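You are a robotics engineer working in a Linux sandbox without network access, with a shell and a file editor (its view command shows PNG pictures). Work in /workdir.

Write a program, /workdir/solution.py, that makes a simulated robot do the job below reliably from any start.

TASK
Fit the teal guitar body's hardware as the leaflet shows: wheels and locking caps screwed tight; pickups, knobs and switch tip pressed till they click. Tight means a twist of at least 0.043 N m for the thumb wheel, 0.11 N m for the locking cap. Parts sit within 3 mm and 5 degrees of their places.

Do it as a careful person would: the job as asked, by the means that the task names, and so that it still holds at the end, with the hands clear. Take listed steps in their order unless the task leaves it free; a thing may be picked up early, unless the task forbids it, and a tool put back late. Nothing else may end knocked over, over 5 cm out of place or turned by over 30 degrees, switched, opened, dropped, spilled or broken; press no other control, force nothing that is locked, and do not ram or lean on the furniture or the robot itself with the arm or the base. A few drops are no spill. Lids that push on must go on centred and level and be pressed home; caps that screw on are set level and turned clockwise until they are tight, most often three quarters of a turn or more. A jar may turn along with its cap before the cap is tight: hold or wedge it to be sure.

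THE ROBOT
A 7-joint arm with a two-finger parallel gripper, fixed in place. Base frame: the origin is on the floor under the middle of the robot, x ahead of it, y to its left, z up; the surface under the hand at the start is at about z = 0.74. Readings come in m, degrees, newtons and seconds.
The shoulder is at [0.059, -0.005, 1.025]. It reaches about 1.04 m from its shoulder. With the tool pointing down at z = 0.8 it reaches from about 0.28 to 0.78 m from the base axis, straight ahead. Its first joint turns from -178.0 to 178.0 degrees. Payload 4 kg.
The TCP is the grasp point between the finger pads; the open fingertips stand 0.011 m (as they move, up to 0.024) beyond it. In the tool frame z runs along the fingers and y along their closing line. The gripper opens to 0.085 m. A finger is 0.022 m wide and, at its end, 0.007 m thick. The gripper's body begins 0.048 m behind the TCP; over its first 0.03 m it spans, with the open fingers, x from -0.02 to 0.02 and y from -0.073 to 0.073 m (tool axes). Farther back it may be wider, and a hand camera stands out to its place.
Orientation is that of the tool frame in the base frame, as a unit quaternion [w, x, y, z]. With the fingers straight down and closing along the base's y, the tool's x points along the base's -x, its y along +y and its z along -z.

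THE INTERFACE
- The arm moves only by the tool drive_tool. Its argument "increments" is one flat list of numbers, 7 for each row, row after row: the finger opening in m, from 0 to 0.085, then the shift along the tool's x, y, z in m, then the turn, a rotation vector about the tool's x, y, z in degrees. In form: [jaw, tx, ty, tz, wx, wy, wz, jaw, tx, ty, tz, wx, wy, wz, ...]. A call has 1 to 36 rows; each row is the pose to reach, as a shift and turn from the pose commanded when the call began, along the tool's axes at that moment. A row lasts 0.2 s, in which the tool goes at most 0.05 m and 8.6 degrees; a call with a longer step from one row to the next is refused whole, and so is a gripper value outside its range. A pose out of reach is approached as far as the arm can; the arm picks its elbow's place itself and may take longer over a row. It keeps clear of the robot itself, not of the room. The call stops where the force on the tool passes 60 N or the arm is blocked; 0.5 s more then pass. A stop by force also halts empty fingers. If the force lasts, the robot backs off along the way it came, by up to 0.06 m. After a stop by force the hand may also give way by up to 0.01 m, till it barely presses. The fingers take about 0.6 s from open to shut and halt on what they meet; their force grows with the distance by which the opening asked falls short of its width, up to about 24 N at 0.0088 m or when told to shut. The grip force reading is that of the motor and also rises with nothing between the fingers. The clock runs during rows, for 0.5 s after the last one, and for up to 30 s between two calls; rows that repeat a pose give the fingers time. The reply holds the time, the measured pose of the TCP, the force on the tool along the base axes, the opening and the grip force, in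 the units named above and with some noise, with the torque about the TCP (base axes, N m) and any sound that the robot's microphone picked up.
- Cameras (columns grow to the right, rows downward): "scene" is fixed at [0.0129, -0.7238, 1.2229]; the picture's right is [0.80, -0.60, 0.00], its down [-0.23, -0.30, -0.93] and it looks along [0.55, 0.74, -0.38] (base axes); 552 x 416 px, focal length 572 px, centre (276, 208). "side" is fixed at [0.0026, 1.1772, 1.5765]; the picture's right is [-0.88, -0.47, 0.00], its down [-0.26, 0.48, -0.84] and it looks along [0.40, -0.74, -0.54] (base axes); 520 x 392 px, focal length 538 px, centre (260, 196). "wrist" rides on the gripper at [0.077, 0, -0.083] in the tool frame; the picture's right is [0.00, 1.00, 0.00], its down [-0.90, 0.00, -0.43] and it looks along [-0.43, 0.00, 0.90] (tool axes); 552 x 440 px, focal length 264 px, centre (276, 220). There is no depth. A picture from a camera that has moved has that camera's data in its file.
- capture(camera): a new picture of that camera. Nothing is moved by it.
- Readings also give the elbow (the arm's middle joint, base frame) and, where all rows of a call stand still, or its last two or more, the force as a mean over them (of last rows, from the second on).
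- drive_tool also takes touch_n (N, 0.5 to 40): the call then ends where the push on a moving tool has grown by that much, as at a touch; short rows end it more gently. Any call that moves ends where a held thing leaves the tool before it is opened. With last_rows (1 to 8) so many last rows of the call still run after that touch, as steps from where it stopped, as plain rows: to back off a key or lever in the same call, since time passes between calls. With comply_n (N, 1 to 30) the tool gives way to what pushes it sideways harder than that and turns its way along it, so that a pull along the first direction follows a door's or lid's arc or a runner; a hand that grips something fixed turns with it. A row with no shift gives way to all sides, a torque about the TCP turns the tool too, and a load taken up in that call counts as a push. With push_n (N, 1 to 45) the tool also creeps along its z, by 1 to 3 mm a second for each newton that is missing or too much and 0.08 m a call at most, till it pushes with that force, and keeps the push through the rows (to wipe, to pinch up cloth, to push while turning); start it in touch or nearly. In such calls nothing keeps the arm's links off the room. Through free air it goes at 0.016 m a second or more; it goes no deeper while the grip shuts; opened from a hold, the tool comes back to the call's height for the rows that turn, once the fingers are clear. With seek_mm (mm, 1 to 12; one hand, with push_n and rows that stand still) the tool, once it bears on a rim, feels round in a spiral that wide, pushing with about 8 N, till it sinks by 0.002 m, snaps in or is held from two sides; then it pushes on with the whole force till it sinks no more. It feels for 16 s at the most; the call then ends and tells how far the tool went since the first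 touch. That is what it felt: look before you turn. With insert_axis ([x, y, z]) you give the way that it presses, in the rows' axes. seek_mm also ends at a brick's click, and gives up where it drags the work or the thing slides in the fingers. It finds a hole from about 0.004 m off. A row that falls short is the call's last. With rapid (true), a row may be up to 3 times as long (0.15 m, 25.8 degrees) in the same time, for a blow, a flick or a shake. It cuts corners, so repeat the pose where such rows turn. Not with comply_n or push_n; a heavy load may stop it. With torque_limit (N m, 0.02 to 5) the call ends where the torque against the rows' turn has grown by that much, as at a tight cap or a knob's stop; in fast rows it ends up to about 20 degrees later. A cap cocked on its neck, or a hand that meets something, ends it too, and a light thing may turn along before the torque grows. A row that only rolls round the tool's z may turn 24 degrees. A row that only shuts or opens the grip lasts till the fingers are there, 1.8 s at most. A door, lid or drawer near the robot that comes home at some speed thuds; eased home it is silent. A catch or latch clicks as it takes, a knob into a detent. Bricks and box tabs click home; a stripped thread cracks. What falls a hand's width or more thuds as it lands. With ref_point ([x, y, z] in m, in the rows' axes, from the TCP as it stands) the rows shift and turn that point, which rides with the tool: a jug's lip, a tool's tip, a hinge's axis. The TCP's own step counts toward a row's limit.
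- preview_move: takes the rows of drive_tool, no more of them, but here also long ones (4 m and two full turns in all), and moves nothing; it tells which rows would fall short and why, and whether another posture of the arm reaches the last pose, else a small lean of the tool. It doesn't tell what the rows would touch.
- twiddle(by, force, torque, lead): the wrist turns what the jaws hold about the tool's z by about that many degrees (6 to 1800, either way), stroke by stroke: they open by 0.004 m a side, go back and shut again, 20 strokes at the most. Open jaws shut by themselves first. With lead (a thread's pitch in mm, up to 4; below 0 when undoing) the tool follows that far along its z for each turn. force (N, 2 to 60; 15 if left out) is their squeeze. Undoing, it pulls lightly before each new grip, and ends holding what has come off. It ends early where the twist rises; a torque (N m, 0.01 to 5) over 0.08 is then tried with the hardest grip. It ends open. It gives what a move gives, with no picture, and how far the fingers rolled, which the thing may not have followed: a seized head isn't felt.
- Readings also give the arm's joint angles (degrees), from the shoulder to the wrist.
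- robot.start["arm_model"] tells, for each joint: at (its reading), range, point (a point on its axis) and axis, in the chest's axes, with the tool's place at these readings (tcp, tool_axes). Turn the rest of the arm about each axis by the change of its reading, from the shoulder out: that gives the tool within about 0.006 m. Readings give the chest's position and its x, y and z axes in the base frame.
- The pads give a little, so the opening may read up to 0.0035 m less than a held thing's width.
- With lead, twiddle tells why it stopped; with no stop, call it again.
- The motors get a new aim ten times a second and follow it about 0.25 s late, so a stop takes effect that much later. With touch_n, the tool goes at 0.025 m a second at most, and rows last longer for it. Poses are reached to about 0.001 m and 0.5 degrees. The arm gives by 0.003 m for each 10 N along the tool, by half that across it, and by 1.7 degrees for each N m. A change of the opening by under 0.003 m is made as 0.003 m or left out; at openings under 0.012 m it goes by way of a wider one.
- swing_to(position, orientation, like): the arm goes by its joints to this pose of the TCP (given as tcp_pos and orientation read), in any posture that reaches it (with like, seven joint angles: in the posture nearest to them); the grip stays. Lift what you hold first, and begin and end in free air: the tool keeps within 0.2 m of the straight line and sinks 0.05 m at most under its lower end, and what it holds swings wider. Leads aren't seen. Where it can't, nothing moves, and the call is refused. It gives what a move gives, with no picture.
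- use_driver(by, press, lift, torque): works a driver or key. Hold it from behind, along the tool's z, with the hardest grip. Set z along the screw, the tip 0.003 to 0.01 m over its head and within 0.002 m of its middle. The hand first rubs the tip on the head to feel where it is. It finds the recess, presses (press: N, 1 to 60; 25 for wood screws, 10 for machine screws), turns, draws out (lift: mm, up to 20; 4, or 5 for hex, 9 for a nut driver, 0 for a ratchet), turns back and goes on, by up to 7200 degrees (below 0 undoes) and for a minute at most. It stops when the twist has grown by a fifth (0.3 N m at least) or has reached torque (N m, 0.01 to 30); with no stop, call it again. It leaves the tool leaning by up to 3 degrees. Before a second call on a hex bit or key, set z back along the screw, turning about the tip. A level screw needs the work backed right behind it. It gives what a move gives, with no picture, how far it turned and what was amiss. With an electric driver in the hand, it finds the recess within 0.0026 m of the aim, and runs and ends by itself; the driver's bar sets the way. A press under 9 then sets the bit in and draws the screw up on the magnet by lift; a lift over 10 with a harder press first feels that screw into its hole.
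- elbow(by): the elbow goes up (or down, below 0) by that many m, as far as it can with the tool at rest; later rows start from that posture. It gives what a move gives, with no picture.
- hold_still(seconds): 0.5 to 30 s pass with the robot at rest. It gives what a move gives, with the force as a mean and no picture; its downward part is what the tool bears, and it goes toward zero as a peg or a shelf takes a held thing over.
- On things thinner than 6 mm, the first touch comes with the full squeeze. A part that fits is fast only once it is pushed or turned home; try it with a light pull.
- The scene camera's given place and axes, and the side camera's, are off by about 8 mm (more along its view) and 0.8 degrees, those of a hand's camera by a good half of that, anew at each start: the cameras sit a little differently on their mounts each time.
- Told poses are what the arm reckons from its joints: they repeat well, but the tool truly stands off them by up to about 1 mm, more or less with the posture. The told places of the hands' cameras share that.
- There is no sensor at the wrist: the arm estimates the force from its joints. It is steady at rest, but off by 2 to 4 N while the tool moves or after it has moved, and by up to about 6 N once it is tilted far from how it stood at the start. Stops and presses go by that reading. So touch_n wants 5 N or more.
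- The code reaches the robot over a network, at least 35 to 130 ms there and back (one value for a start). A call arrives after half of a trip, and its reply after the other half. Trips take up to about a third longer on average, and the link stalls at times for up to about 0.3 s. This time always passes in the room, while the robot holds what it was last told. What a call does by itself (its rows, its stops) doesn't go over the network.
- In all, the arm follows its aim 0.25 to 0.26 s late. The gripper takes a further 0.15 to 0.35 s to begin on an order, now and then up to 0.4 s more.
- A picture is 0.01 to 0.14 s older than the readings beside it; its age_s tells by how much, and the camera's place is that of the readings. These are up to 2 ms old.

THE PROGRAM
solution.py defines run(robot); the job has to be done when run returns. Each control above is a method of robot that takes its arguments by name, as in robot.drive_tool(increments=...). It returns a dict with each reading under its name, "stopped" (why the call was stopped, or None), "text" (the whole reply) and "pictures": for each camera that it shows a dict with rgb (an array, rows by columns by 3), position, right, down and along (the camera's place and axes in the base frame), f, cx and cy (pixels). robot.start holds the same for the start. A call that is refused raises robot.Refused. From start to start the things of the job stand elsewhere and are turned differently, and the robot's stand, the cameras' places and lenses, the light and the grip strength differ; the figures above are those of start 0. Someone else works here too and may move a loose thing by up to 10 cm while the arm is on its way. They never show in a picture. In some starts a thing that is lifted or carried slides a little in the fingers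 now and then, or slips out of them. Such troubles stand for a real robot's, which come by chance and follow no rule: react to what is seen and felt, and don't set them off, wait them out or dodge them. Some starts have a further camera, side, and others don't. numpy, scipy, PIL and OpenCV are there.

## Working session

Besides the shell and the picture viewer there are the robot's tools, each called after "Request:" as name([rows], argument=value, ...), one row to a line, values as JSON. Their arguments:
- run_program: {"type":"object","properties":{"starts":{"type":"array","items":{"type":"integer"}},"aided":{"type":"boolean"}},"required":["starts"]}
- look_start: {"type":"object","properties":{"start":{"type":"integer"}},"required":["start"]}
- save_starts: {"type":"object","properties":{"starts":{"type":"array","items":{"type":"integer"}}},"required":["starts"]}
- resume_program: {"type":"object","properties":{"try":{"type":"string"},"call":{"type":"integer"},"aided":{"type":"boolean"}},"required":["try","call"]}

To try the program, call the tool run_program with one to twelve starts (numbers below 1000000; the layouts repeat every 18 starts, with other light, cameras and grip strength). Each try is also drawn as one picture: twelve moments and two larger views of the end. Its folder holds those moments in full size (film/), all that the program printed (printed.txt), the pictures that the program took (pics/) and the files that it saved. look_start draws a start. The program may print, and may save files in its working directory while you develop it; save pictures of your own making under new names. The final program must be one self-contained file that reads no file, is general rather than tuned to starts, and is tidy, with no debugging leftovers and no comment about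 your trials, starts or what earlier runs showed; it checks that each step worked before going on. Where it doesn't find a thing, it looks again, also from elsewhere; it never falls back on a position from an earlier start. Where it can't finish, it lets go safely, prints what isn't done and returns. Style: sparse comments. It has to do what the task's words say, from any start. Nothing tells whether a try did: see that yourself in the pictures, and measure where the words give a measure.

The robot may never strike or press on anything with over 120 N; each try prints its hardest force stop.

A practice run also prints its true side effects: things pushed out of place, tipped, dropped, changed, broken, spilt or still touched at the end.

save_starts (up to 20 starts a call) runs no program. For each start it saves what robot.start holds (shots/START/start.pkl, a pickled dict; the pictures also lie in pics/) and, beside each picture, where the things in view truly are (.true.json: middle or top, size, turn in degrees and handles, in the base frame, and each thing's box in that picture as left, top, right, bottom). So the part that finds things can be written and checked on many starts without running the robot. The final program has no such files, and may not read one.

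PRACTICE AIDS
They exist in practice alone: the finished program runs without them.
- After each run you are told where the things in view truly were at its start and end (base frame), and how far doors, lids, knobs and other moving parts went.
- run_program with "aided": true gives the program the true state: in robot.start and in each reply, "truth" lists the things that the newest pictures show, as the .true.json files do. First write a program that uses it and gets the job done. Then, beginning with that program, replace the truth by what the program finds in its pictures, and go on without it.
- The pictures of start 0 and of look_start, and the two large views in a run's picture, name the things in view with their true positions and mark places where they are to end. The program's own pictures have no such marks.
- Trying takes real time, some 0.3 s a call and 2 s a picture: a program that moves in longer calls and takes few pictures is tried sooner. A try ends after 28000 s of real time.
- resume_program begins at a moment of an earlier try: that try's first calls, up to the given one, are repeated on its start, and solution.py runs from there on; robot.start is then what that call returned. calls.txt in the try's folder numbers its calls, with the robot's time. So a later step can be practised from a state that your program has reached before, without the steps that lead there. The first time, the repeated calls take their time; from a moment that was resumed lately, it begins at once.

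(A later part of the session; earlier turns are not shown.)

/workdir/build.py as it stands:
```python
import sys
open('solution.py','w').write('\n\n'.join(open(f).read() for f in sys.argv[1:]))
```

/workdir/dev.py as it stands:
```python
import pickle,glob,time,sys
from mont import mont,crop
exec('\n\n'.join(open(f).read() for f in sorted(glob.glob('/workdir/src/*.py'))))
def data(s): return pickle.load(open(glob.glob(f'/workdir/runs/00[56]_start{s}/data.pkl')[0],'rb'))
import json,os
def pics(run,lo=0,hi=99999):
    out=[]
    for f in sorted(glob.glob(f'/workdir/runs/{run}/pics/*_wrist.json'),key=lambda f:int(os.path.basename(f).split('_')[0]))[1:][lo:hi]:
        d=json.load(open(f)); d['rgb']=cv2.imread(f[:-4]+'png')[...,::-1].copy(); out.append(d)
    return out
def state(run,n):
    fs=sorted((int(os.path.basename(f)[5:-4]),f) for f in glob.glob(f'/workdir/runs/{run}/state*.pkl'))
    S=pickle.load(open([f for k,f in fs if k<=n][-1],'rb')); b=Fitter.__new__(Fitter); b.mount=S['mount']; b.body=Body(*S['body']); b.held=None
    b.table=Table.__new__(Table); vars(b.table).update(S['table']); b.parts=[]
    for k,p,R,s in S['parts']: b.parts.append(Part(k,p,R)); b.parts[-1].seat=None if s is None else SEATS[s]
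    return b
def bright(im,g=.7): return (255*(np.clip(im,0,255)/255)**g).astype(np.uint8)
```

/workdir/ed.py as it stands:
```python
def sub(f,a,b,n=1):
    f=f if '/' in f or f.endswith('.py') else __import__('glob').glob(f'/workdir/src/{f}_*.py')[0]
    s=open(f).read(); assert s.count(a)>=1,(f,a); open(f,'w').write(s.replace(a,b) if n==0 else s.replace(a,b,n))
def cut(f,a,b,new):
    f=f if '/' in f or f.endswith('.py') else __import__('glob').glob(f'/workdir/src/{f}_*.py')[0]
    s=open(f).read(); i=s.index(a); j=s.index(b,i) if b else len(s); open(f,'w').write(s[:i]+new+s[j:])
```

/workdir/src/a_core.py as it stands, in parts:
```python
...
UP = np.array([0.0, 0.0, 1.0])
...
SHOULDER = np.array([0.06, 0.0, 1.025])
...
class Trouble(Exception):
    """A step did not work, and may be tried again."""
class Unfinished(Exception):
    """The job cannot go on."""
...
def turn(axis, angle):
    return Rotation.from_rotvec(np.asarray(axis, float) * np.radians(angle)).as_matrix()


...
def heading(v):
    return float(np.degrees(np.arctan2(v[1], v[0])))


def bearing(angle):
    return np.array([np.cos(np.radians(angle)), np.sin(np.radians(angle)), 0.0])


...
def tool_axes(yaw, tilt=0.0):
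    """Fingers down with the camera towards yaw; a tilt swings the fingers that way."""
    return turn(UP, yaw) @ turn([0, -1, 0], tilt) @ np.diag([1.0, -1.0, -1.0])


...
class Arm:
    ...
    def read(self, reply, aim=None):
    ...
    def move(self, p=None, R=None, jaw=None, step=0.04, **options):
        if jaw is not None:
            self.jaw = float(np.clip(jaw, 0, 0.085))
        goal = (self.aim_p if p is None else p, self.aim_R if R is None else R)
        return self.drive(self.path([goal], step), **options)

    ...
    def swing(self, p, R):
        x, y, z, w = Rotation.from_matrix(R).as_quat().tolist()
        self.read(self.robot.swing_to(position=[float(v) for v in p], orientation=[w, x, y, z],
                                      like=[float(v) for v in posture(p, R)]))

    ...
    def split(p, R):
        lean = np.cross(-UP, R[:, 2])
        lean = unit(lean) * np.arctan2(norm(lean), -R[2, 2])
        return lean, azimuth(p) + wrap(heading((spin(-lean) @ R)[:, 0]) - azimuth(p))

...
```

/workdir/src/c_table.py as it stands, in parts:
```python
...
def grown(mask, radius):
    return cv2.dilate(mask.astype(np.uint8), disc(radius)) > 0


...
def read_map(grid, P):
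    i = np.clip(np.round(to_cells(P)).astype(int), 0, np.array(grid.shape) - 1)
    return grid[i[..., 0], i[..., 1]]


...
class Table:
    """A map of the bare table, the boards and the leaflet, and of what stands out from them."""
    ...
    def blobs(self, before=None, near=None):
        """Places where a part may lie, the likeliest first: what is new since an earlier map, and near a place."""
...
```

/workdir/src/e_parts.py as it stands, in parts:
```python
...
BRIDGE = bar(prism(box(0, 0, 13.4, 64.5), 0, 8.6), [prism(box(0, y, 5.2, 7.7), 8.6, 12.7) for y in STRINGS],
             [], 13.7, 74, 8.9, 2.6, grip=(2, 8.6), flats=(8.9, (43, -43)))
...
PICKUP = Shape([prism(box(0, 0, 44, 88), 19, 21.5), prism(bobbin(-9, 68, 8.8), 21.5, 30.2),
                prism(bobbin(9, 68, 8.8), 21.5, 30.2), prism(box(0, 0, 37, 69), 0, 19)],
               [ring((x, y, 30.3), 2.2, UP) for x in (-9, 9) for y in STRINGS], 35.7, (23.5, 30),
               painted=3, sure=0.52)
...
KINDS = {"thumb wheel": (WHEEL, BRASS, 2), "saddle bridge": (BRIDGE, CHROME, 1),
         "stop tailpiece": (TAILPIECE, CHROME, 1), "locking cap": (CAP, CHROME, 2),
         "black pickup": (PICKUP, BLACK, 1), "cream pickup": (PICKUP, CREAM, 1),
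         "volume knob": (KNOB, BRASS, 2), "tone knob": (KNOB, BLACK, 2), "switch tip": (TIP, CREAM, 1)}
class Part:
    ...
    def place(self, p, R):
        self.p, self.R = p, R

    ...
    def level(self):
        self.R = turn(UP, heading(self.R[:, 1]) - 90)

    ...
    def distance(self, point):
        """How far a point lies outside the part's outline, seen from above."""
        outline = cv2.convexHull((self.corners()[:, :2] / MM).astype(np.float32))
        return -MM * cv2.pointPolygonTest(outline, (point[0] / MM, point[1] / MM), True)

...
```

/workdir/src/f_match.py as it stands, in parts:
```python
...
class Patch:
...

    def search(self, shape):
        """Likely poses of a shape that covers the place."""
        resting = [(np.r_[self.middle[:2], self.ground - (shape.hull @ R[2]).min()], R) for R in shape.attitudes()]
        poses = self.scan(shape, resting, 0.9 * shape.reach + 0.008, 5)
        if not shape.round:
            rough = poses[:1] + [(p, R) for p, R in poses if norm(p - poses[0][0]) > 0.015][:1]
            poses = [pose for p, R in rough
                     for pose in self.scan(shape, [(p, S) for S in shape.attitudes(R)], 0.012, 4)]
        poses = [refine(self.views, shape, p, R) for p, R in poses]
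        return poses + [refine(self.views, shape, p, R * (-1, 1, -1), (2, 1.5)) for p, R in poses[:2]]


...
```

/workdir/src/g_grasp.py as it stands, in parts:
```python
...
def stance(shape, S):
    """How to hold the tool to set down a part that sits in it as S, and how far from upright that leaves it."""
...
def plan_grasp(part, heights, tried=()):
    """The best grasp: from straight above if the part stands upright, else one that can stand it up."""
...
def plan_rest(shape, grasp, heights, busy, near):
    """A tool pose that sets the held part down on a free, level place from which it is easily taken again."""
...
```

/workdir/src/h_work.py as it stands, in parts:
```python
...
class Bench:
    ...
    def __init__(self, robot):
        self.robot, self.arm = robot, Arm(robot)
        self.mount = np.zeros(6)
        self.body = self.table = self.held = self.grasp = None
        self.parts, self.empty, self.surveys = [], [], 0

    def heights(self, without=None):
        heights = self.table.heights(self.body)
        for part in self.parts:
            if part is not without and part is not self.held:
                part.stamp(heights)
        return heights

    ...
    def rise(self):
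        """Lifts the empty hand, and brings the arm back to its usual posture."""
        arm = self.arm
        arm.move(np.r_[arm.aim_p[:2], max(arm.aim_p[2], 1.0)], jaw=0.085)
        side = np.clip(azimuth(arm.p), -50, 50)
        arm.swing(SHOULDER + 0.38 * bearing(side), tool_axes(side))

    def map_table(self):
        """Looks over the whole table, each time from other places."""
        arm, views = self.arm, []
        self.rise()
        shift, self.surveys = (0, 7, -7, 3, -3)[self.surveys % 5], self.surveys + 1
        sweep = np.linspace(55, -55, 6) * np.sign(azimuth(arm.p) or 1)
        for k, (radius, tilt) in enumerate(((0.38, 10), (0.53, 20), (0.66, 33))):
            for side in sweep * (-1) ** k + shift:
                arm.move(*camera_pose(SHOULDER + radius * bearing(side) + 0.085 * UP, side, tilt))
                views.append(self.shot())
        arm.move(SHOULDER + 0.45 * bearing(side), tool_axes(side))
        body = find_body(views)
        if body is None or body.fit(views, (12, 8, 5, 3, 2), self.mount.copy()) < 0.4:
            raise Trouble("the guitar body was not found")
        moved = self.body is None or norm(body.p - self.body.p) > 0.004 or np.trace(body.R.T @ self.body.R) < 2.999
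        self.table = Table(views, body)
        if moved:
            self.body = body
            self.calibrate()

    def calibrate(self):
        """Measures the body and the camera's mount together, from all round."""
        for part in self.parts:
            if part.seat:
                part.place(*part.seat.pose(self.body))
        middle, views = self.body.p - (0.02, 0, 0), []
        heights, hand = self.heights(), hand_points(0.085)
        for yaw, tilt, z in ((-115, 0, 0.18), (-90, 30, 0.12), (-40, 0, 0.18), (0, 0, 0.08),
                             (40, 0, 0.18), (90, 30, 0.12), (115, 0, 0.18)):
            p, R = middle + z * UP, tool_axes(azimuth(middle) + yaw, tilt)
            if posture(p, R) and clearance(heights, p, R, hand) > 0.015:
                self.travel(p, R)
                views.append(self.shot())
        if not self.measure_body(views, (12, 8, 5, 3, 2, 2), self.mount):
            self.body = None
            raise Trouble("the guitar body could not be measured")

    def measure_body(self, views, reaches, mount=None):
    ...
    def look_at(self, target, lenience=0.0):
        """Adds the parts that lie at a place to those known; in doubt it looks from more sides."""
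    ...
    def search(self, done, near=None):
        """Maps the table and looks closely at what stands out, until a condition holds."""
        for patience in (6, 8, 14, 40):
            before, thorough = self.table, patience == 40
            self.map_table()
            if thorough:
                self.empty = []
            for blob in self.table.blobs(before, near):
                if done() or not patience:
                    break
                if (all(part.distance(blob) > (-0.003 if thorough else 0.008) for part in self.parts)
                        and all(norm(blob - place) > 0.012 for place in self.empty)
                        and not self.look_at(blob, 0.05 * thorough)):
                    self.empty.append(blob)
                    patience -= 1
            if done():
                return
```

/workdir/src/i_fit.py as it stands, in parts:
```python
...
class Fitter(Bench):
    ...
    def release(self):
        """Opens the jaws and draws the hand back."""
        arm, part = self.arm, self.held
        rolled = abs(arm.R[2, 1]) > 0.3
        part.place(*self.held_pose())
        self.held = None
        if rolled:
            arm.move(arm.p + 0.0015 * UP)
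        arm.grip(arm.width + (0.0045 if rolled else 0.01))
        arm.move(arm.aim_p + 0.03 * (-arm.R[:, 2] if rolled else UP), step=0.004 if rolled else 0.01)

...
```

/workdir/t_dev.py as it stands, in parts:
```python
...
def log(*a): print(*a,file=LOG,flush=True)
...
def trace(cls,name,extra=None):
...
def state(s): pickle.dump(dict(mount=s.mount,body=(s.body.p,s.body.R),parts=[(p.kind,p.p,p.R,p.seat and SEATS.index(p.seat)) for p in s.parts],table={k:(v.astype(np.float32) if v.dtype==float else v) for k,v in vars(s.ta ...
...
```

```bash
cd /workdir && export OMP_NUM_THREADS=1 OPENBLAS_NUM_THREADS=1 && python3 - <<'E'
from ed import *
sub('i','arm.move(arm.p + 0.0015 * UP)','arm.move(arm.p + 0.001 * UP)')
sub('h','self.parts, self.empty, self.surveys = [], [], 0','self.parts, self.empty, self.surveys, self.measured = [], [], 0, False')
sub('h','''        arm.swing(SHOULDER + 0.38 * bearing(side), tool_axes(side))
''','''        try:
            arm.swing(SHOULDER + 0.38 * bearing(side), tool_axes(side))
        except self.robot.Refused:
            arm.move(SHOULDER + 0.38 * bearing(side), tool_axes(side))
''')
sub('h','''        moved = self.body is None or norm(body.p - self.body.p) > 0.004 or np.trace(body.R.T @ self.body.R) < 2.999
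        self.table = Table(views, body)
        if moved:
            self.body = body
            self.calibrate()
''','''        self.table = Table(views, body)
        if not self.measured or norm(body.p - self.body.p) > 0.004 or np.trace(body.R.T @ self.body.R) < 2.999:
            self.body, self.measured = body, False
            self.calibrate()
''')
sub('h','''        if not self.measure_body(views, (12, 8, 5, 3, 2, 2), self.mount):
            self.body = None
            raise Trouble("the guitar body could not be measured")
''','''        mount = self.mount.copy()
        if len(views) < 3 or not self.measure_body(views, (12, 8, 5, 3, 2, 2), mount):
            raise Trouble("the guitar body could not be measured")
        self.mount, self.measured = mount, True
''')
cut('h','    def search(',None,'''    def search(self, done=lambda: True, near=None):
        """Maps the table and looks closely at what stands out, until a condition holds."""
        for patience in (6, 8, 14, 40):
            before, thorough = self.table, patience == 40
            if thorough:
                self.empty = []
            try:
                self.map_table()
                for blob in self.table.blobs(before, near):
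                    if done() or not patience:
                        break
                    if (all(part.distance(blob) > (-0.003 if thorough else 0.008) for part in self.parts)
                            and all(norm(blob - place) > 0.012 for place in self.empty)):
                        self.empty.append(blob)
                        if self.look_at(blob, 0.05 * thorough):
                            self.empty.pop()
                        else:
                            patience -= 1
            except Trouble:
                continue
            if done():
                return
        if not self.measured:
            raise Unfinished("the guitar body was not found")
''')
sub('i','self.map_table()','self.search()',0)
E
cat > t23.py <<'E'
from ds import *
from collections import Counter
rng=np.random.default_rng(int(sys.argv[2])); run=sys.argv[1]
c=int(re.search(r'c(\d+) p\d+ fit ',open(f'runs/{run}/log.txt').read()).group(1)); F=state(run,c); T=F.table
busy=(T.odd>.04)|(T.clutter>0)|grown(~T.top,.04); H=F.heights(); C=Counter(); bad=[]
t0=time.time()
while time.time()-t0<240:
    kind=rng.choice(list(KINDS)); sh=KINDS[kind][0]; roll=rng.choice([0,90,180]) if sh not in(PICKUP,) else rng.choice([0,0,80,180])
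    R=turn(UP,rng.uniform(0,360))@turn([0,1,0],roll); p=np.array([rng.uniform(.44,.82),rng.uniform(-.5,.5),0])
    P=np.vstack([sh.hull*f for f in(1,.7,.4,0)])@R.T+p; hs=read_map(H,P)
    if np.ptp(hs)>.001: continue
    p[2]=hs[0]-(sh.hull@R[2]).min(); part=Part(kind,p,R); p0=p.copy(); res='loop'; where='cav' if .755<hs[0]<.77 else 'body' if hs[0]>.77 else 'table'
    for rnd in range(6):
        g=plan_grasp(part,H)
        if g is None: res=f'none{rnd}'; break
        if g.straight: res='ok'; break
        r=plan_rest(sh,g,H,busy,part.p); left=stance(sh,g.axes)[1]
        if r is None: res=f'norest{rnd}'; break
        part.place(r[0]+r[1]@g.offset,r[1]@g.axes)
        if left<60: part.level()
        elif sh.round: part.R=min((turn(UP,heading(part.R[:,2]))@turn([0,1,0],a) for a in (90,180)),key=lambda S:-S[:,2]@part.R[:,2])
        elif sh is not BRIDGE: part.R=max((turn(UP,heading(part.R[:,1])-90)@turn([0,1,0],a) for a in (0,90,180,270)),key=lambda S:S[:,2]@part.R[:,2]+.3*abs(S[2,2]))
        part.p[2]=read_map(H,part.p)-(sh.hull@part.R[2]).min()
    k=kind.split()[-1]; C[k,roll,res=='ok']+=1
    if res!='ok': bad.append((k,roll,where,res,round(norm((p0-SHOULDER)[:2]),2)))
print(' '.join(f"{k}{r}:{C[k,r,False]}/{C[k,r,False]+C[k,r,True]}" for k,r in sorted({k[:2] for k in C})))
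print(Counter((b[0],int(b[1]),b[2],b[3],'far' if b[4]>.72 else '') for b in bad).most_common(28))
E
(python3 t23.py 014_start36 1 > o1.txt & python3 t23.py 014_start49 2; wait; cat o1.txt) | sed "s/np.str_//g; s/'//g"
```

```text
bridge0:0/12 bridge90:1/20 bridge180:13/13 cap0:0/28 cap90:1/32 cap180:0/34 knob0:0/64 knob90:0/54 knob180:1/61 pickup0:0/34 pickup80:0/29 pickup180:19/19 tailpiece0:0/19 tailpiece90:0/16 tailpiece180:22/22 tip0:0/45 tip90:1/32 tip180:0/43 wheel0:1/43 wheel90:1/30 wheel180:2/39
[((pickup, 180, table, loop, far), 13), ((tailpiece, 180, table, loop, ), 10), ((tailpiece, 180, table, loop, far), 8), ((bridge, 180, table, loop, far), 8), ((pickup, 180, table, loop, ), 5), ((tailpiece, 180, body, loop, ), 4), ((bridge, 180, table, loop, ), 3), ((bridge, 180, body, loop, ), 2), ((wheel, 0, table, none0, far), 1), ((pickup, 180, body, loop, ), 1), ((tip, 90, body, none0, ), 1), ((knob, 180, cav, none0, ), 1), ((wheel, 180, table, none0, ), 1), ((wheel, 180, table, none0, far), 1), ((cap, 90, cav, none0, ), 1), ((wheel, 90, table, none0, ), 1), ((bridge, 90, table, none0, ), 1)]
bridge0:1/20 bridge90:0/12 bridge180:13/13 cap0:0/43 cap90:0/36 cap180:0/37 knob0:0/68 knob90:2/69 knob180:0/54 pickup0:0/31 pickup80:0/28 pickup180:21/21 tailpiece0:0/20 tailpiece90:0/25 tailpiece180:11/11 tip0:2/42 tip90:0/40 tip180:1/32 wheel0:1/37 wheel90:0/29 wheel180:1/39
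[((pickup, 180, table, loop, far), 11), ((pickup, 180, table, loop, ), 7), ((bridge, 180, table, loop, far), 6), ((tailpiece, 180, table, loop, ), 6), ((bridge, 180, table, loop, ), 4), ((tailpiece, 180, table, loop, far), 3), ((pickup, 180, body, loop, ), 3), ((bridge, 180, body, loop, ), 3), ((tip, 0, table, none0, far), 1), ((knob, 90, table, none0, ), 1), ((tip, 0, cav, none0, ), 1), ((tip, 180, table, none0, far), 1), ((wheel, 0, cav, none0, ), 1), ((tailpiece, 180, body, loop, ), 1), ((bridge, 0, table, none0, ), 1), ((tailpiece, 180, table, none0, ), 1), ((wheel, 180, cav, none0, ), 1), ((knob, 90, cav, none0, ), 1)]
```

```bash
cd /workdir && python3 build.py src/*.py t_dev.py && python3 -c "import solution"; rm -f log.txt; python3 -m pyflakes solution.py 2>&1 | head; cat > sm.py <<'E'
import sys,re,glob
for run in sorted(glob.glob(f'/workdir/runs/{sys.argv[1]}_start*')):
    L=open(run+'/log.txt').read(); fits=re.findall(r' fit \[',L)
    ev=[]
    n=lambda s:len(re.findall(s,L))
    hs=[(k,h) for k,h in re.findall(r'height_on \[([a-z ]+) [^]]*\] -> (\S+)',L) if h=='None']
    probes=[len(re.findall(r'feel_down.*tool xy',b)) for b in re.split(r' set_on ',L)[1:]]
    print(run.split('/')[-1][4:],L.strip().split('\n')[-1],'| seats',len(fits),'maps',n('map_table'),'looks',n('look_at'),'empty',n(r'look_at.*-> \(\) '),'pickF',n(r'pick .*-> False'),'put',n(r'put_down \n'),'drops',n('!.*left the tool'),'recover',n(r'recover'),'ontop',n('press_on_top'),'hNone',hs,'probes',max(probes or [0]),'|',open(run+'/printed.txt').read().strip()[:150])
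E
```

```text
python3.13: No module named pyflakes
```

Request:
run_program(starts=[56,57,59,60,61,62,63,64,66,68,69,121])

```text
start 56: the program ran to its end; ended at 1817 s after 1001 calls; force stops 0; side effects: none; picture: runs/017_start56/film.png
truly, at the start (base frame, m): guitar body middle [0.643, 0.13, 0.773], turned -90.0 degrees; saddle bridge middle [0.484, 0.422, 0.746], turned -20.0 degrees; stop tailpiece middle [0.588, -0.12, 0.755], turned -73.0 degrees; thumb wheel middle [0.539, 0.363, 0.744], turned -160.0 degrees; locking cap middle [0.683, -0.215, 0.756], turned -90.0 degrees; thumb wheel middle [0.644, 0.484, 0.753], turned -173.0 degrees; locking cap middle [0.687, -0.254, 0.747], turned -55.0 degrees; guitar pickup middle [0.514, -0.344, 0.755], turned -32.0 degrees; guitar pickup middle [0.849, 0.409, 0.755], turned 59.0 degrees; volume knob middle [0.64, -0.337, 0.747], turned 24.0 degrees; volume knob middle [0.587, -0.272, 0.747], turned 89.0 degrees; tone knob middle [0.555, 0.525, 0.752], turned -5.0 degrees; tone knob middle [0.533, 0.485, 0.756], turned -90.0 degrees; switch tip middle [0.651, -0.225, 0.755], turned 155.0 degrees; brown hardware board middle [0.643, -0.175, 0.744], turned -90.0 degrees
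truly, at the end (base frame, m): guitar body middle [0.643, 0.13, 0.773], turned -90.0 degrees; saddle bridge middle [0.646, 0.18, 0.799], turned -90.0 degrees; stop tailpiece middle [0.646, 0.227, 0.792], turned -90.0 degrees; thumb wheel middle [0.608, 0.18, 0.788], turned 135.0 degrees; locking cap middle [0.686, 0.228, 0.805], turned -88.0 degrees; thumb wheel middle [0.682, 0.18, 0.788], turned 161.0 degrees; locking cap middle [0.604, 0.228, 0.805], turned -18.0 degrees; guitar pickup middle [0.645, 0.04, 0.78], turned 90.0 degrees; guitar pickup middle [0.645, 0.132, 0.78], turned 90.0 degrees; volume knob middle [0.555, 0.17, 0.791], turned 70.0 degrees; volume knob middle [0.515, 0.202, 0.791], turned -175.0 degrees; tone knob middle [0.524, 0.266, 0.791], turned -39.0 degrees; tone knob middle [0.558, 0.232, 0.791], turned -107.0 degrees; switch tip middle [0.729, -0.022, 0.799], turned 58.0 degrees; brown hardware board middle [0.643, -0.175, 0.744], turned -90.0 degrees

start 57: the program ran to its end; ended at 1862 s after 1058 calls; force stops 0; side effects: none; picture: runs/017_start57/film.png
truly, at the start (base frame, m): guitar body middle [0.512, 0.083, 0.773], turned -93.0 degrees; saddle bridge middle [0.438, 0.364, 0.755], turned -89.0 degrees; stop tailpiece middle [0.423, -0.191, 0.755], turned -90.0 degrees; thumb wheel middle [0.684, 0.368, 0.744], turned -117.0 degrees; locking cap middle [0.461, -0.268, 0.756], turned 71.0 degrees; thumb wheel middle [0.479, 0.407, 0.753], turned -128.0 degrees; locking cap middle [0.6, -0.237, 0.756], turned -176.0 degrees; guitar pickup middle [0.407, -0.341, 0.755], turned 85.0 degrees; guitar pickup middle [0.547, 0.534, 0.755], turned 24.0 degrees; volume knob middle [0.314, -0.137,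 0.747], turned -24.0 degrees; volume knob middle [0.689, -0.271, 0.747], turned 155.0 degrees; tone knob middle [0.448, 0.503, 0.747], turned 89.0 degrees; tone knob middle [0.397, 0.437, 0.756], turned -89.0 degrees; switch tip middle [0.515, -0.188, 0.755], turned -44.0 degrees; brown hardware board middle [0.493, -0.225, 0.744], turned -90.0 degrees
truly, at the end (base frame, m): guitar body middle [0.512, 0.082, 0.773], turned -93.0 degrees; saddle bridge middle [0.517, 0.133, 0.799], turned -93.0 degrees; stop tailpiece middle [0.519, 0.181, 0.792], turned -93.0 degrees; thumb wheel middle [0.48, 0.134, 0.788], turned -120.0 degrees; locking cap middle [0.478, 0.182, 0.805], turned 109.0 degrees; thumb wheel middle [0.553, 0.131, 0.788], turned -160.0 degrees; locking cap middle [0.56, 0.178, 0.805], turned -157.0 degrees; guitar pickup middle [0.51, -0.007, 0.78], turned 87.0 degrees; guitar pickup middle [0.514, 0.084, 0.78], turned 87.0 degrees; volume knob middle [0.388, 0.161, 0.791], turned 54.0 degrees; volume knob middle [0.426, 0.127, 0.791], turned -156.0 degrees; tone knob middle [0.432, 0.189, 0.791], turned 64.0 degrees; tone knob middle [0.4, 0.224, 0.791], turned -102.0 degrees; switch tip middle [0.591, -0.074, 0.799], turned -157.0 degrees; brown hardware board middle [0.493, -0.225, 0.744], turned -90.0 degrees; green mini plug middle [0.594, -0.332, 0.754], turned -90.0 degrees

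start 59: the program ran to its end; ended at 3950 s after 2959 calls; force stops 0; side effects: none; picture: runs/017_start59/film.png
truly, at the start (base frame, m): guitar body middle [0.462, 0.032, 0.773], turned -93.0 degrees; saddle bridge middle [0.508, 0.298, 0.755], turned -127.0 degrees; stop tailpiece middle [0.362, -0.252, 0.755], turned -172.0 degrees; thumb wheel middle [0.625, 0.279, 0.744], turned 26.0 degrees; locking cap middle [0.483, -0.315, 0.756], turned -90.0 degrees; thumb wheel middle [0.48, 0.373, 0.753], turned -90.0 degrees; locking cap middle [0.65, -0.232, 0.747], turned -122.0 degrees; guitar pickup middle [0.508, -0.241, 0.764], turned -90.0 degrees; guitar pickup middle [0.442, 0.497, 0.755], turned 178.0 degrees; volume knob middle [0.389, -0.403, 0.747], turned -38.0 degrees; volume knob middle [0.626, -0.329, 0.747], turned 178.0 degrees; tone knob middle [0.406, 0.396, 0.756], turned -142.0 degrees; tone knob middle [0.326, 0.413, 0.752], turned 3.0 degrees; switch tip middle [0.491, -0.287, 0.755], turned -5.0 degrees; guitar leaflet middle [0.811, 0.008, 0.873], turned -89.0 degrees; brown hardware board middle [0.443, -0.275, 0.744], turned -90.0 degrees
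truly, at the end (base frame, m): guitar body middle [0.462, 0.032, 0.773], turned -93.0 degrees; saddle bridge middle [0.467, 0.081, 0.799], turned -93.0 degrees; stop tailpiece middle [0.47, 0.129, 0.792], turned -93.0 degrees; thumb wheel middle [0.504, 0.079, 0.788], turned 12.0 degrees; locking cap middle [0.428, 0.132, 0.805], turned -17.0 degrees; thumb wheel middle [0.43, 0.083, 0.788], turned -116.0 degrees; locking cap middle [0.51, 0.127, 0.805], turned -102.0 degrees; guitar pickup middle [0.459, -0.058, 0.78], turned -93.0 degrees; guitar pickup middle [0.464, 0.034, 0.78], turned 87.0 degrees; volume knob middle [0.338, 0.11, 0.791], turned 22.0 degrees; volume knob middle [0.376, 0.076, 0.791], turned -160.0 degrees; tone knob middle [0.383, 0.138, 0.791], turned 178.0 degrees; tone knob middle [0.356, 0.469, 0.747], turned 5.0 degrees; switch tip middle [0.491, -0.287, 0.755], turned -6.0 degrees; beige hardware board middle [0.444, 0.333, 0.744], turned -90.0 degrees
Stopped: the tone knob would not go home. Not fitted: tone knob, switch tip.

start 60: the program ran to its end; ended at 1562 s after 773 calls; force stops 0; side effects: none; picture: runs/017_start60/film.png
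truly, at the start (base frame, m): guitar body middle [0.472, -0.019, 0.773], turned -93.0 degrees; saddle bridge middle [0.568, 0.395, 0.746], turned -77.0 degrees; stop tailpiece middle [0.373, -0.291, 0.755], turned -90.0 degrees; thumb wheel middle [0.357, 0.28, 0.753], turned 54.0 degrees; locking cap middle [0.458, -0.333, 0.756], turned -178.0 degrees; thumb wheel middle [0.429, 0.278, 0.753], turned -101.0 degrees; locking cap middle [0.27, -0.282, 0.747], turned -18.0 degrees; guitar pickup middle [0.436, -0.443, 0.755], turned 101.0 degrees; guitar pickup middle [0.644, 0.299, 0.755], turned 32.0 degrees; volume knob middle [0.304, -0.443, 0.747], turned -49.0 degrees; volume knob middle [0.56, -0.328, 0.756], turned 106.0 degrees; tone knob middle [0.42, 0.363, 0.756], turned -30.0 degrees; tone knob middle [0.36, 0.372, 0.753], turned 88.0 degrees; switch tip middle [0.454, -0.277, 0.755], turned 83.0 degrees; brown hardware board middle [0.443, -0.325, 0.744], turned -90.0 degrees
truly, at the end (base frame, m): guitar body middle [0.472, -0.018, 0.773], turned -93.0 degrees; saddle bridge middle [0.476, 0.032, 0.799], turned -93.0 degrees; stop tailpiece middle [0.48, 0.08, 0.792], turned -93.0 degrees; thumb wheel middle [0.513, 0.03, 0.788], turned 12.0 degrees; locking cap middle [0.52, 0.077, 0.805], turned -145.0 degrees; thumb wheel middle [0.439, 0.034, 0.788], turned -122.0 degrees; locking cap middle [0.438, 0.082, 0.805], turned 22.0 degrees; guitar pickup middle [0.469, -0.108, 0.78], turned 87.0 degrees; guitar pickup middle [0.474, -0.016, 0.78], turned 87.0 degrees; volume knob middle [0.348, 0.06, 0.791], turned 18.0 degrees; volume knob middle [0.386, 0.026, 0.791], turned 151.0 degrees; tone knob middle [0.392, 0.088, 0.791], turned -61.0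 degrees; tone knob middle [0.36, 0.124, 0.791], turned 87.0 degrees; switch tip middle [0.55, -0.174, 0.799], turned 123.0 degrees; brown hardware board middle [0.443, -0.325, 0.744], turned -90.0 degrees; green mini plug middle [0.544, -0.432, 0.754], turned -90.0 degrees

start 61: the program ran to its end; ended at 3279 s after 2041 calls; force stops 0; side effects: none; picture: runs/017_start61/film.png
truly, at the start (base frame, m): guitar body middle [0.511, 0.051, 0.773], turned -90.0 degrees; saddle bridge middle [0.685, 0.339, 0.746], turned 28.0 degrees; stop tailpiece middle [0.423, -0.241, 0.755], turned -90.0 degrees; thumb wheel middle [0.404, 0.333, 0.753], turned 64.0 degrees; locking cap middle [0.533, -0.315, 0.756], turned -90.0 degrees; thumb wheel middle [0.47, 0.365, 0.753], turned -119.0 degrees; locking cap middle [0.354, -0.4, 0.747], turned -132.0 degrees; guitar pickup middle [0.672, -0.322, 0.755], turned 177.0 degrees; guitar pickup middle [0.566, 0.483, 0.755], turned 128.0 degrees; volume knob middle [0.322, -0.244, 0.747], turned -93.0 degrees; volume knob middle [0.319, 0.064, 0.747], turned 43.0 degrees; tone knob middle [0.407, 0.445, 0.747], turned 62.0 degrees; tone knob middle [0.406, 0.391, 0.756], turned 11.0 degrees; switch tip middle [0.484, -0.285, 0.755], turned -5.0 degrees; brown hardware board middle [0.493, -0.275, 0.744], turned -90.0 degrees
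truly, at the end (base frame, m): guitar body middle [0.511, 0.051, 0.773], turned -90.0 degrees; saddle bridge middle [0.512, 0.1, 0.799], turned -90.0 degrees; stop tailpiece middle [0.513, 0.149, 0.792], turned -90.0 degrees; thumb wheel middle [0.549, 0.101, 0.788], turned 37.0 degrees; locking cap middle [0.553, 0.149, 0.805], turned -60.0 degrees; thumb wheel middle [0.475, 0.101, 0.788], turned -149.0 degrees; locking cap middle [0.471, 0.149, 0.805], turned -75.0 degrees; guitar pickup middle [0.514, -0.039, 0.78], turned -89.0 degrees; guitar pickup middle [0.513, 0.053, 0.78], turned 90.0 degrees; volume knob middle [0.423, 0.09, 0.791], turned -33.0 degrees; volume knob middle [0.382, 0.122, 0.791], turned 47.0 degrees; tone knob middle [0.391, 0.186, 0.791], turned 32.0 degrees; tone knob middle [0.425, 0.152, 0.791], turned -12.0 degrees; switch tip middle [0.598, -0.1, 0.799], turned -123.0 degrees; brown hardware board middle [0.493, -0.275, 0.744], turned -90.0 degrees

start 62: the program ran to its end; ended at 1646 s after 900 calls; force stops 0; side effects: none; picture: runs/017_start62/film.png
truly, at the start (base frame, m): guitar body middle [0.551, 0.029, 0.773], turned -92.0 degrees; saddle bridge middle [0.541, 0.494, 0.746], turned 25.0 degrees; stop tailpiece middle [0.446, -0.278, 0.755], turned 136.0 degrees; thumb wheel middle [0.383, 0.359, 0.744], turned -73.0 degrees; locking cap middle [0.535, -0.238, 0.756], turned 79.0 degrees; thumb wheel middle [0.568, 0.361, 0.753], turned -148.0 degrees; locking cap middle [0.36, -0.363, 0.747], turned 125.0 degrees; guitar pickup middle [0.75, -0.25, 0.755], turned 86.0 degrees; guitar pickup middle [0.735, 0.456, 0.755], turned 143.0 degrees; volume knob middle [0.637, -0.242, 0.756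], turned 17.0 degrees; volume knob middle [0.546, -0.408, 0.747], turned 41.0 degrees; tone knob middle [0.452, 0.464, 0.747], turned 145.0 degrees; tone knob middle [0.466, 0.411, 0.756], turned -179.0 degrees; switch tip middle [0.519, -0.302, 0.755], turned 34.0 degrees; brown hardware board middle [0.543, -0.275, 0.744], turned -90.0 degrees; green mini plug middle [0.644, -0.382, 0.754], turned -90.0 degrees
truly, at the end (base frame, m): guitar body middle [0.551, 0.03, 0.773], turned -92.0 degrees; saddle bridge middle [0.555, 0.08, 0.799], turned -92.0 degrees; stop tailpiece middle [0.556, 0.128, 0.792], turned 88.0 degrees; thumb wheel middle [0.591, 0.078, 0.788], turned -115.0 degrees; locking cap middle [0.515, 0.129, 0.805], turned 118.0 degrees; thumb wheel middle [0.518, 0.081, 0.788], turned -168.0 degrees; locking cap middle [0.597, 0.126, 0.805], turned 167.0 degrees; guitar pickup middle [0.549, -0.06, 0.78], turned 87.0 degrees; guitar pickup middle [0.553, 0.032, 0.78], turned 88.0 degrees; volume knob middle [0.464, 0.073, 0.791], turned 59.0 degrees; volume knob middle [0.426, 0.107, 0.791], turned 97.0 degrees; tone knob middle [0.437, 0.171, 0.791], turned 114.0 degrees; tone knob middle [0.47, 0.135, 0.791], turned 158.0 degrees; switch tip middle [0.63, -0.126, 0.799], turned -133.0 degrees; brown hardware board middle [0.543, -0.275, 0.744], turned -90.0 degrees; green mini plug middle [0.644, -0.382, 0.754], turned -90.0 degrees

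start 63: the program ran to its end; ended at 1962 s after 1117 calls; force stops 0; side effects: none; picture: runs/017_start63/film.png
truly, at the start (base frame, m): guitar body middle [0.585, -0.175, 0.773], turned -87.0 degrees; saddle bridge middle [0.581, 0.278, 0.746], turned 113.0 degrees; stop tailpiece middle [0.449, -0.474, 0.755], turned 34.0 degrees; thumb wheel middle [0.716, 0.179, 0.744], turned -117.0 degrees; locking cap middle [0.592, -0.493, 0.756], turned 13.0 degrees; thumb wheel middle [0.553, 0.171, 0.753], turned 76.0 degrees; locking cap middle [0.37, -0.483, 0.747], turned -91.0 degrees; guitar pickup middle [0.506, -0.605, 0.755], turned 73.0 degrees; guitar pickup middle [0.469, 0.081, 0.764], turned 84.0 degrees; volume knob middle [0.385, -0.583, 0.747], turned -45.0 degrees; volume knob middle [0.667, -0.527, 0.756], turned 108.0 degrees; tone knob middle [0.5, 0.253, 0.747], turned -14.0 degrees; tone knob middle [0.433, 0.185, 0.756], turned -90.0 degrees; switch tip middle [0.547, -0.489, 0.755], turned 134.0 degrees; brown hardware board middle [0.543, -0.475, 0.744], turned -90.0 degrees
truly, at the end (base frame, m): guitar body middle [0.585, -0.175, 0.773], turned -88.0 degrees; saddle bridge middle [0.585, -0.124, 0.799], turned 93.0 degrees; stop tailpiece middle [0.583, -0.076, 0.792], turned 93.0 degrees; thumb wheel middle [0.622, -0.123, 0.788], turned -138.0 degrees; locking cap middle [0.542, -0.078, 0.805], turned 37.0 degrees; thumb wheel middle [0.548, -0.126, 0.788], turned 49.0 degrees; locking cap middle [0.624, -0.075, 0.805], turned -64.0 degrees; guitar pickup middle [0.591, -0.264, 0.78], turned 93.0 degrees; guitar pickup middle [0.587, -0.173, 0.78], turned 93.0 degrees; volume knob middle [0.495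, -0.138, 0.791], turned -1.0 degrees; volume knob middle [0.454, -0.108, 0.791], turned 148.0 degrees; tone knob middle [0.46, -0.044, 0.791], turned -49.0 degrees; tone knob middle [0.496, -0.076, 0.791], turned -123.0 degrees; switch tip middle [0.677, -0.323, 0.799], turned -123.0 degrees; brown hardware board middle [0.543, -0.475, 0.744], turned -90.0 degrees

start 64: the program ran to its end; ended at 1680 s after 904 calls; force stops 0; side effects: none; picture: runs/017_start64/film.png
truly, at the start (base frame, m): guitar body middle [0.593, -0.07, 0.773], turned -90.0 degrees; saddle bridge middle [0.492, 0.244, 0.755], turned 81.0 degrees; stop tailpiece middle [0.512, -0.359, 0.755], turned -67.0 degrees; thumb wheel middle [0.78, 0.069, 0.744], turned -116.0 degrees; locking cap middle [0.589, -0.331, 0.756], turned 150.0 degrees; thumb wheel middle [0.618, 0.263, 0.753], turned -141.0 degrees; locking cap middle [0.726, -0.384, 0.756], turned 88.0 degrees; guitar pickup middle [0.658, -0.341, 0.764], turned -90.0 degrees; guitar pickup middle [0.611, 0.416, 0.755], turned -126.0 degrees; volume knob middle [0.585, -0.459, 0.752], turned 175.0 degrees; volume knob middle [0.52, -0.526, 0.747], turned 112.0 degrees; tone knob middle [0.492, 0.367, 0.747], turned -175.0 degrees; tone knob middle [0.539, 0.337, 0.747], turned 163.0 degrees; switch tip middle [0.589, -0.384, 0.755], turned -154.0 degrees; brown hardware board middle [0.593, -0.375, 0.744], turned -90.0 degrees
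truly, at the end (base frame, m): guitar body middle [0.593, -0.07, 0.773], turned -90.0 degrees; saddle bridge middle [0.596, -0.02, 0.799], turned 90.0 degrees; stop tailpiece middle [0.595, 0.029, 0.792], turned -90.0 degrees; thumb wheel middle [0.558, -0.02, 0.788], turned -113.0 degrees; locking cap middle [0.636, 0.028, 0.805], turned 153.0 degrees; thumb wheel middle [0.632, -0.02, 0.788], turned -164.0 degrees; locking cap middle [0.554, 0.028, 0.805], turned 120.0 degrees; guitar pickup middle [0.595, -0.16, 0.78], turned -90.0 degrees; guitar pickup middle [0.595, -0.068, 0.78], turned -90.0 degrees; volume knob middle [0.465, 0.002, 0.791], turned 143.0 degrees; volume knob middle [0.505, -0.03, 0.791], turned 150.0 degrees; tone knob middle [0.508, 0.032, 0.791], turned 141.0 degrees; tone knob middle [0.474, 0.066, 0.791], turned 109.0 degrees; switch tip middle [0.679, -0.222, 0.799], turned -139.0 degrees; brown hardware board middle [0.593, -0.375, 0.744], turned -90.0 degrees

start 66: the program ran to its end; ended at 1973 s after 1057 calls; force stops 0; side effects: none; picture: runs/017_start66/film.png
truly, at the start (base frame, m): guitar body middle [0.643, 0.03, 0.773], turned -90.0 degrees; saddle bridge middle [0.573, 0.274, 0.754], turned -72.0 degrees; stop tailpiece middle [0.573, -0.241, 0.755], turned -90.0 degrees; thumb wheel middle [0.572, 0.332, 0.753], turned 118.0 degrees; locking cap middle [0.683, -0.315, 0.756], turned -90.0 degrees; thumb wheel middle [0.654, 0.33, 0.753], turned 76.0 degrees; locking cap middle [0.651, -0.395, 0.747], turned 84.0 degrees; guitar pickup middle [0.719, -0.24, 0.764], turned 56.0 degrees; guitar pickup middle [0.718, 0.5, 0.755], turned 131.0 degrees; volume knob middle [0.513, -0.368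, 0.747], turned -24.0 degrees; volume knob middle [0.595, -0.418, 0.747], turned 8.0 degrees; tone knob middle [0.616, 0.425, 0.752], turned -36.0 degrees; tone knob middle [0.564, 0.474, 0.747], turned -9.0 degrees; switch tip middle [0.648, -0.231, 0.755], turned -11.0 degrees; brown hardware board middle [0.643, -0.275, 0.744], turned -90.0 degrees
truly, at the end (base frame, m): guitar body middle [0.643, 0.03, 0.773], turned -90.0 degrees; saddle bridge middle [0.645, 0.081, 0.799], turned -90.0 degrees; stop tailpiece middle [0.645, 0.129, 0.792], turned -90.0 degrees; thumb wheel middle [0.682, 0.08, 0.788], turned 99.0 degrees; locking cap middle [0.604, 0.128, 0.805], turned -66.0 degrees; thumb wheel middle [0.608, 0.08, 0.788], turned 63.0 degrees; locking cap middle [0.686, 0.128, 0.805], turned 111.0 degrees; guitar pickup middle [0.645, -0.06, 0.78], turned 90.0 degrees; guitar pickup middle [0.645, 0.032, 0.78], turned 90.0 degrees; volume knob middle [0.515, 0.102, 0.791], turned 80.0 degrees; volume knob middle [0.555, 0.07, 0.791], turned 56.0 degrees; tone knob middle [0.524, 0.166, 0.791], turned -38.0 degrees; tone knob middle [0.558, 0.132, 0.791], turned -36.0 degrees; switch tip middle [0.729, -0.122, 0.799], turned 145.0 degrees; brown hardware board middle [0.643, -0.275, 0.744], turned -90.0 degrees

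start 68: the program ran to its end; ended at 2114 s after 1238 calls; force stops 0; side effects: none; picture: runs/017_start68/film.png
truly, at the start (base frame, m): guitar body middle [0.563, -0.016, 0.773], turned -93.0 degrees; saddle bridge middle [0.751, 0.274, 0.746], turned 82.0 degrees; stop tailpiece middle [0.473, -0.291, 0.755], turned -90.0 degrees; thumb wheel middle [0.715, 0.412, 0.744], turned 27.0 degrees; locking cap middle [0.587, -0.328, 0.756], turned -120.0 degrees; thumb wheel middle [0.521, 0.308, 0.753], turned 104.0 degrees; locking cap middle [0.375, -0.363, 0.747], turned -149.0 degrees; guitar pickup middle [0.519, -0.413, 0.762], turned 148.0 degrees; guitar pickup middle [0.597, 0.29, 0.764], turned 97.0 degrees; volume knob middle [0.419, -0.362, 0.756], turned 8.0 degrees; volume knob middle [0.432, -0.441, 0.747], turned -11.0 degrees; tone knob middle [0.505, 0.383, 0.753], turned -98.0 degrees; tone knob middle [0.446, 0.353, 0.756], turned 151.0 degrees; switch tip middle [0.544, -0.316, 0.755], turned -151.0 degrees; beige hardware board middle [0.54, 0.306, 0.744], turned -90.0 degrees
truly, at the end (base frame, m): guitar body middle [0.563, -0.017, 0.773], turned -93.0 degrees; saddle bridge middle [0.568, 0.033, 0.799], turned -93.0 degrees; stop tailpiece middle [0.571, 0.081, 0.792], turned -93.0 degrees; thumb wheel middle [0.531, 0.035, 0.788], turned 29.0 degrees; locking cap middle [0.611, 0.079, 0.805], turned -99.0 degrees; thumb wheel middle [0.605, 0.031, 0.788], turned 84.0 degrees; locking cap middle [0.53, 0.084, 0.805], turned -122.0 degrees; guitar pickup middle [0.56, -0.106, 0.78], turned -93.0 degrees; guitar pickup middle [0.565, -0.015, 0.78], turned 87.0 degrees; volume knob middle [0.439, 0.062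, 0.791], turned 63.0 degrees; volume knob middle [0.477, 0.028, 0.791], turned 47.0 degrees; tone knob middle [0.452, 0.126, 0.791], turned -39.0 degrees; tone knob middle [0.484, 0.09, 0.791], turned 131.0 degrees; switch tip middle [0.641, -0.173, 0.799], turned -148.0 degrees; brown hardware board middle [0.543, -0.325, 0.744], turned -90.0 degrees

start 69: the program ran to its end; ended at 3166 s after 1905 calls; force stops 0; side effects: none; picture: runs/017_start69/film.png
truly, at the start (base frame, m): guitar body middle [0.475, -0.029, 0.773], turned -89.0 degrees; saddle bridge middle [0.274, 0.274, 0.746], turned 33.0 degrees; stop tailpiece middle [0.373, -0.291, 0.755], turned -90.0 degrees; thumb wheel middle [0.386, 0.458, 0.744], turned -117.0 degrees; locking cap middle [0.483, -0.365, 0.756], turned -90.0 degrees; thumb wheel middle [0.404, 0.295, 0.753], turned -4.0 degrees; locking cap middle [0.397, -0.46, 0.747], turned 83.0 degrees; guitar pickup middle [0.613, -0.333, 0.755], turned 7.0 degrees; guitar pickup middle [0.627, 0.238, 0.755], turned 81.0 degrees; volume knob middle [0.308, -0.404, 0.752], turned -30.0 degrees; volume knob middle [0.278, -0.299, 0.747], turned 21.0 degrees; tone knob middle [0.333, 0.414, 0.747], turned -6.0 degrees; tone knob middle [0.356, 0.364, 0.756], turned 159.0 degrees; switch tip middle [0.404, -0.372, 0.755], turned 163.0 degrees; guitar leaflet middle [0.82, 0.021, 0.873], turned -90.0 degrees; brown hardware board middle [0.443, -0.325, 0.744], turned -90.0 degrees
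truly, at the end (base frame, m): guitar body middle [0.474, -0.029, 0.773], turned -89.0 degrees; saddle bridge middle [0.475, 0.021, 0.799], turned -89.0 degrees; stop tailpiece middle [0.474, 0.069, 0.792], turned -89.0 degrees; thumb wheel middle [0.438, 0.02, 0.788], turned -159.0 degrees; locking cap middle [0.515, 0.07, 0.805], turned -64.0 degrees; thumb wheel middle [0.512, 0.022, 0.788], turned -46.0 degrees; locking cap middle [0.433, 0.068, 0.805], turned 133.0 degrees; guitar pickup middle [0.478, -0.119, 0.78], turned 91.0 degrees; guitar pickup middle [0.476, -0.027, 0.78], turned 91.0 degrees; volume knob middle [0.344, 0.04, 0.791], turned 96.0 degrees; volume knob middle [0.385, 0.009, 0.791], turned 51.0 degrees; tone knob middle [0.387, 0.071, 0.791], turned -54.0 degrees; tone knob middle [0.352, 0.104, 0.791], turned 121.0 degrees; switch tip middle [0.563, -0.179, 0.799], turned 107.0 degrees; brown hardware board middle [0.443, -0.325, 0.744], turned -90.0 degrees; green mini plug middle [0.544, -0.432, 0.754], turned -90.0 degrees

start 121: the program ran to its end; ended at 1272 s after 704 calls; force stops 0; side effects: none; picture: runs/017_start121/film.png
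truly, at the start (base frame, m): guitar body middle [0.593, 0.03, 0.773], turned -90.0 degrees; saddle bridge middle [0.448, 0.43, 0.747], turned 85.0 degrees; stop tailpiece middle [0.523, -0.19, 0.749], turned -92.0 degrees; thumb wheel middle [0.596, 0.496, 0.744], turned 15.0 degrees; locking cap middle [0.642, -0.29, 0.756], turned -106.0 degrees; thumb wheel middle [0.629, 0.394, 0.753], turned 28.0 degrees; locking cap middle [0.468, -0.323, 0.756], turned 149.0 degrees; guitar pickup middle [0.795, -0.245, 0.755], turned 104.0 degrees; guitar pickup middle [0.528, 0.31, 0.764], turned 180.0 degrees; volume knob middle [0.584, -0.439, 0.747], turned -174.0 degrees; volume knob middle [0.489, -0.384, 0.747], turned 130.0 degrees; tone knob middle [0.56, 0.398, 0.756], turned -74.0 degrees; tone knob middle [0.495, 0.459, 0.747], turned 83.0 degrees; switch tip middle [0.625, -0.251, 0.755], turned -50.0 degrees; beige hardware board middle [0.593, 0.345, 0.744], turned -90.0 degrees
truly, at the end (base frame, m): guitar body middle [0.593, 0.03, 0.773], turned -90.0 degrees; saddle bridge middle [0.634, 0.316, 0.755], turned -90.0 degrees; stop tailpiece middle [0.523, -0.19, 0.749], turned -92.0 degrees; thumb wheel middle [0.558, 0.08, 0.788], turned -30.0 degrees; locking cap middle [0.642, -0.29, 0.756], turned -106.0 degrees; thumb wheel middle [0.632, 0.08, 0.788], turned 10.0 degrees; locking cap middle [0.468, -0.323, 0.756], turned 149.0 degrees; guitar pickup middle [0.795, -0.245, 0.755], turned 104.0 degrees; guitar pickup middle [0.528, 0.31, 0.764], turned 180.0 degrees; volume knob middle [0.584, -0.439, 0.747], turned -174.0 degrees; volume knob middle [0.489, -0.384, 0.747], turned 130.0 degrees; tone knob middle [0.56, 0.398, 0.756], turned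 -74.0 degrees; tone knob middle [0.493, 0.462, 0.747], turned 82.0 degrees; switch tip middle [0.625, -0.251, 0.755], turned -50.0 degrees; beige hardware board middle [0.593, 0.345, 0.744], turned -90.0 degrees
Stopped: the saddle bridge could not be picked up. Not fitted: saddle bridge, stop tailpiece, locking cap, locking cap, black pickup, cream pickup, volume knob, volume knob, tone knob, tone knob, switch tip.
```

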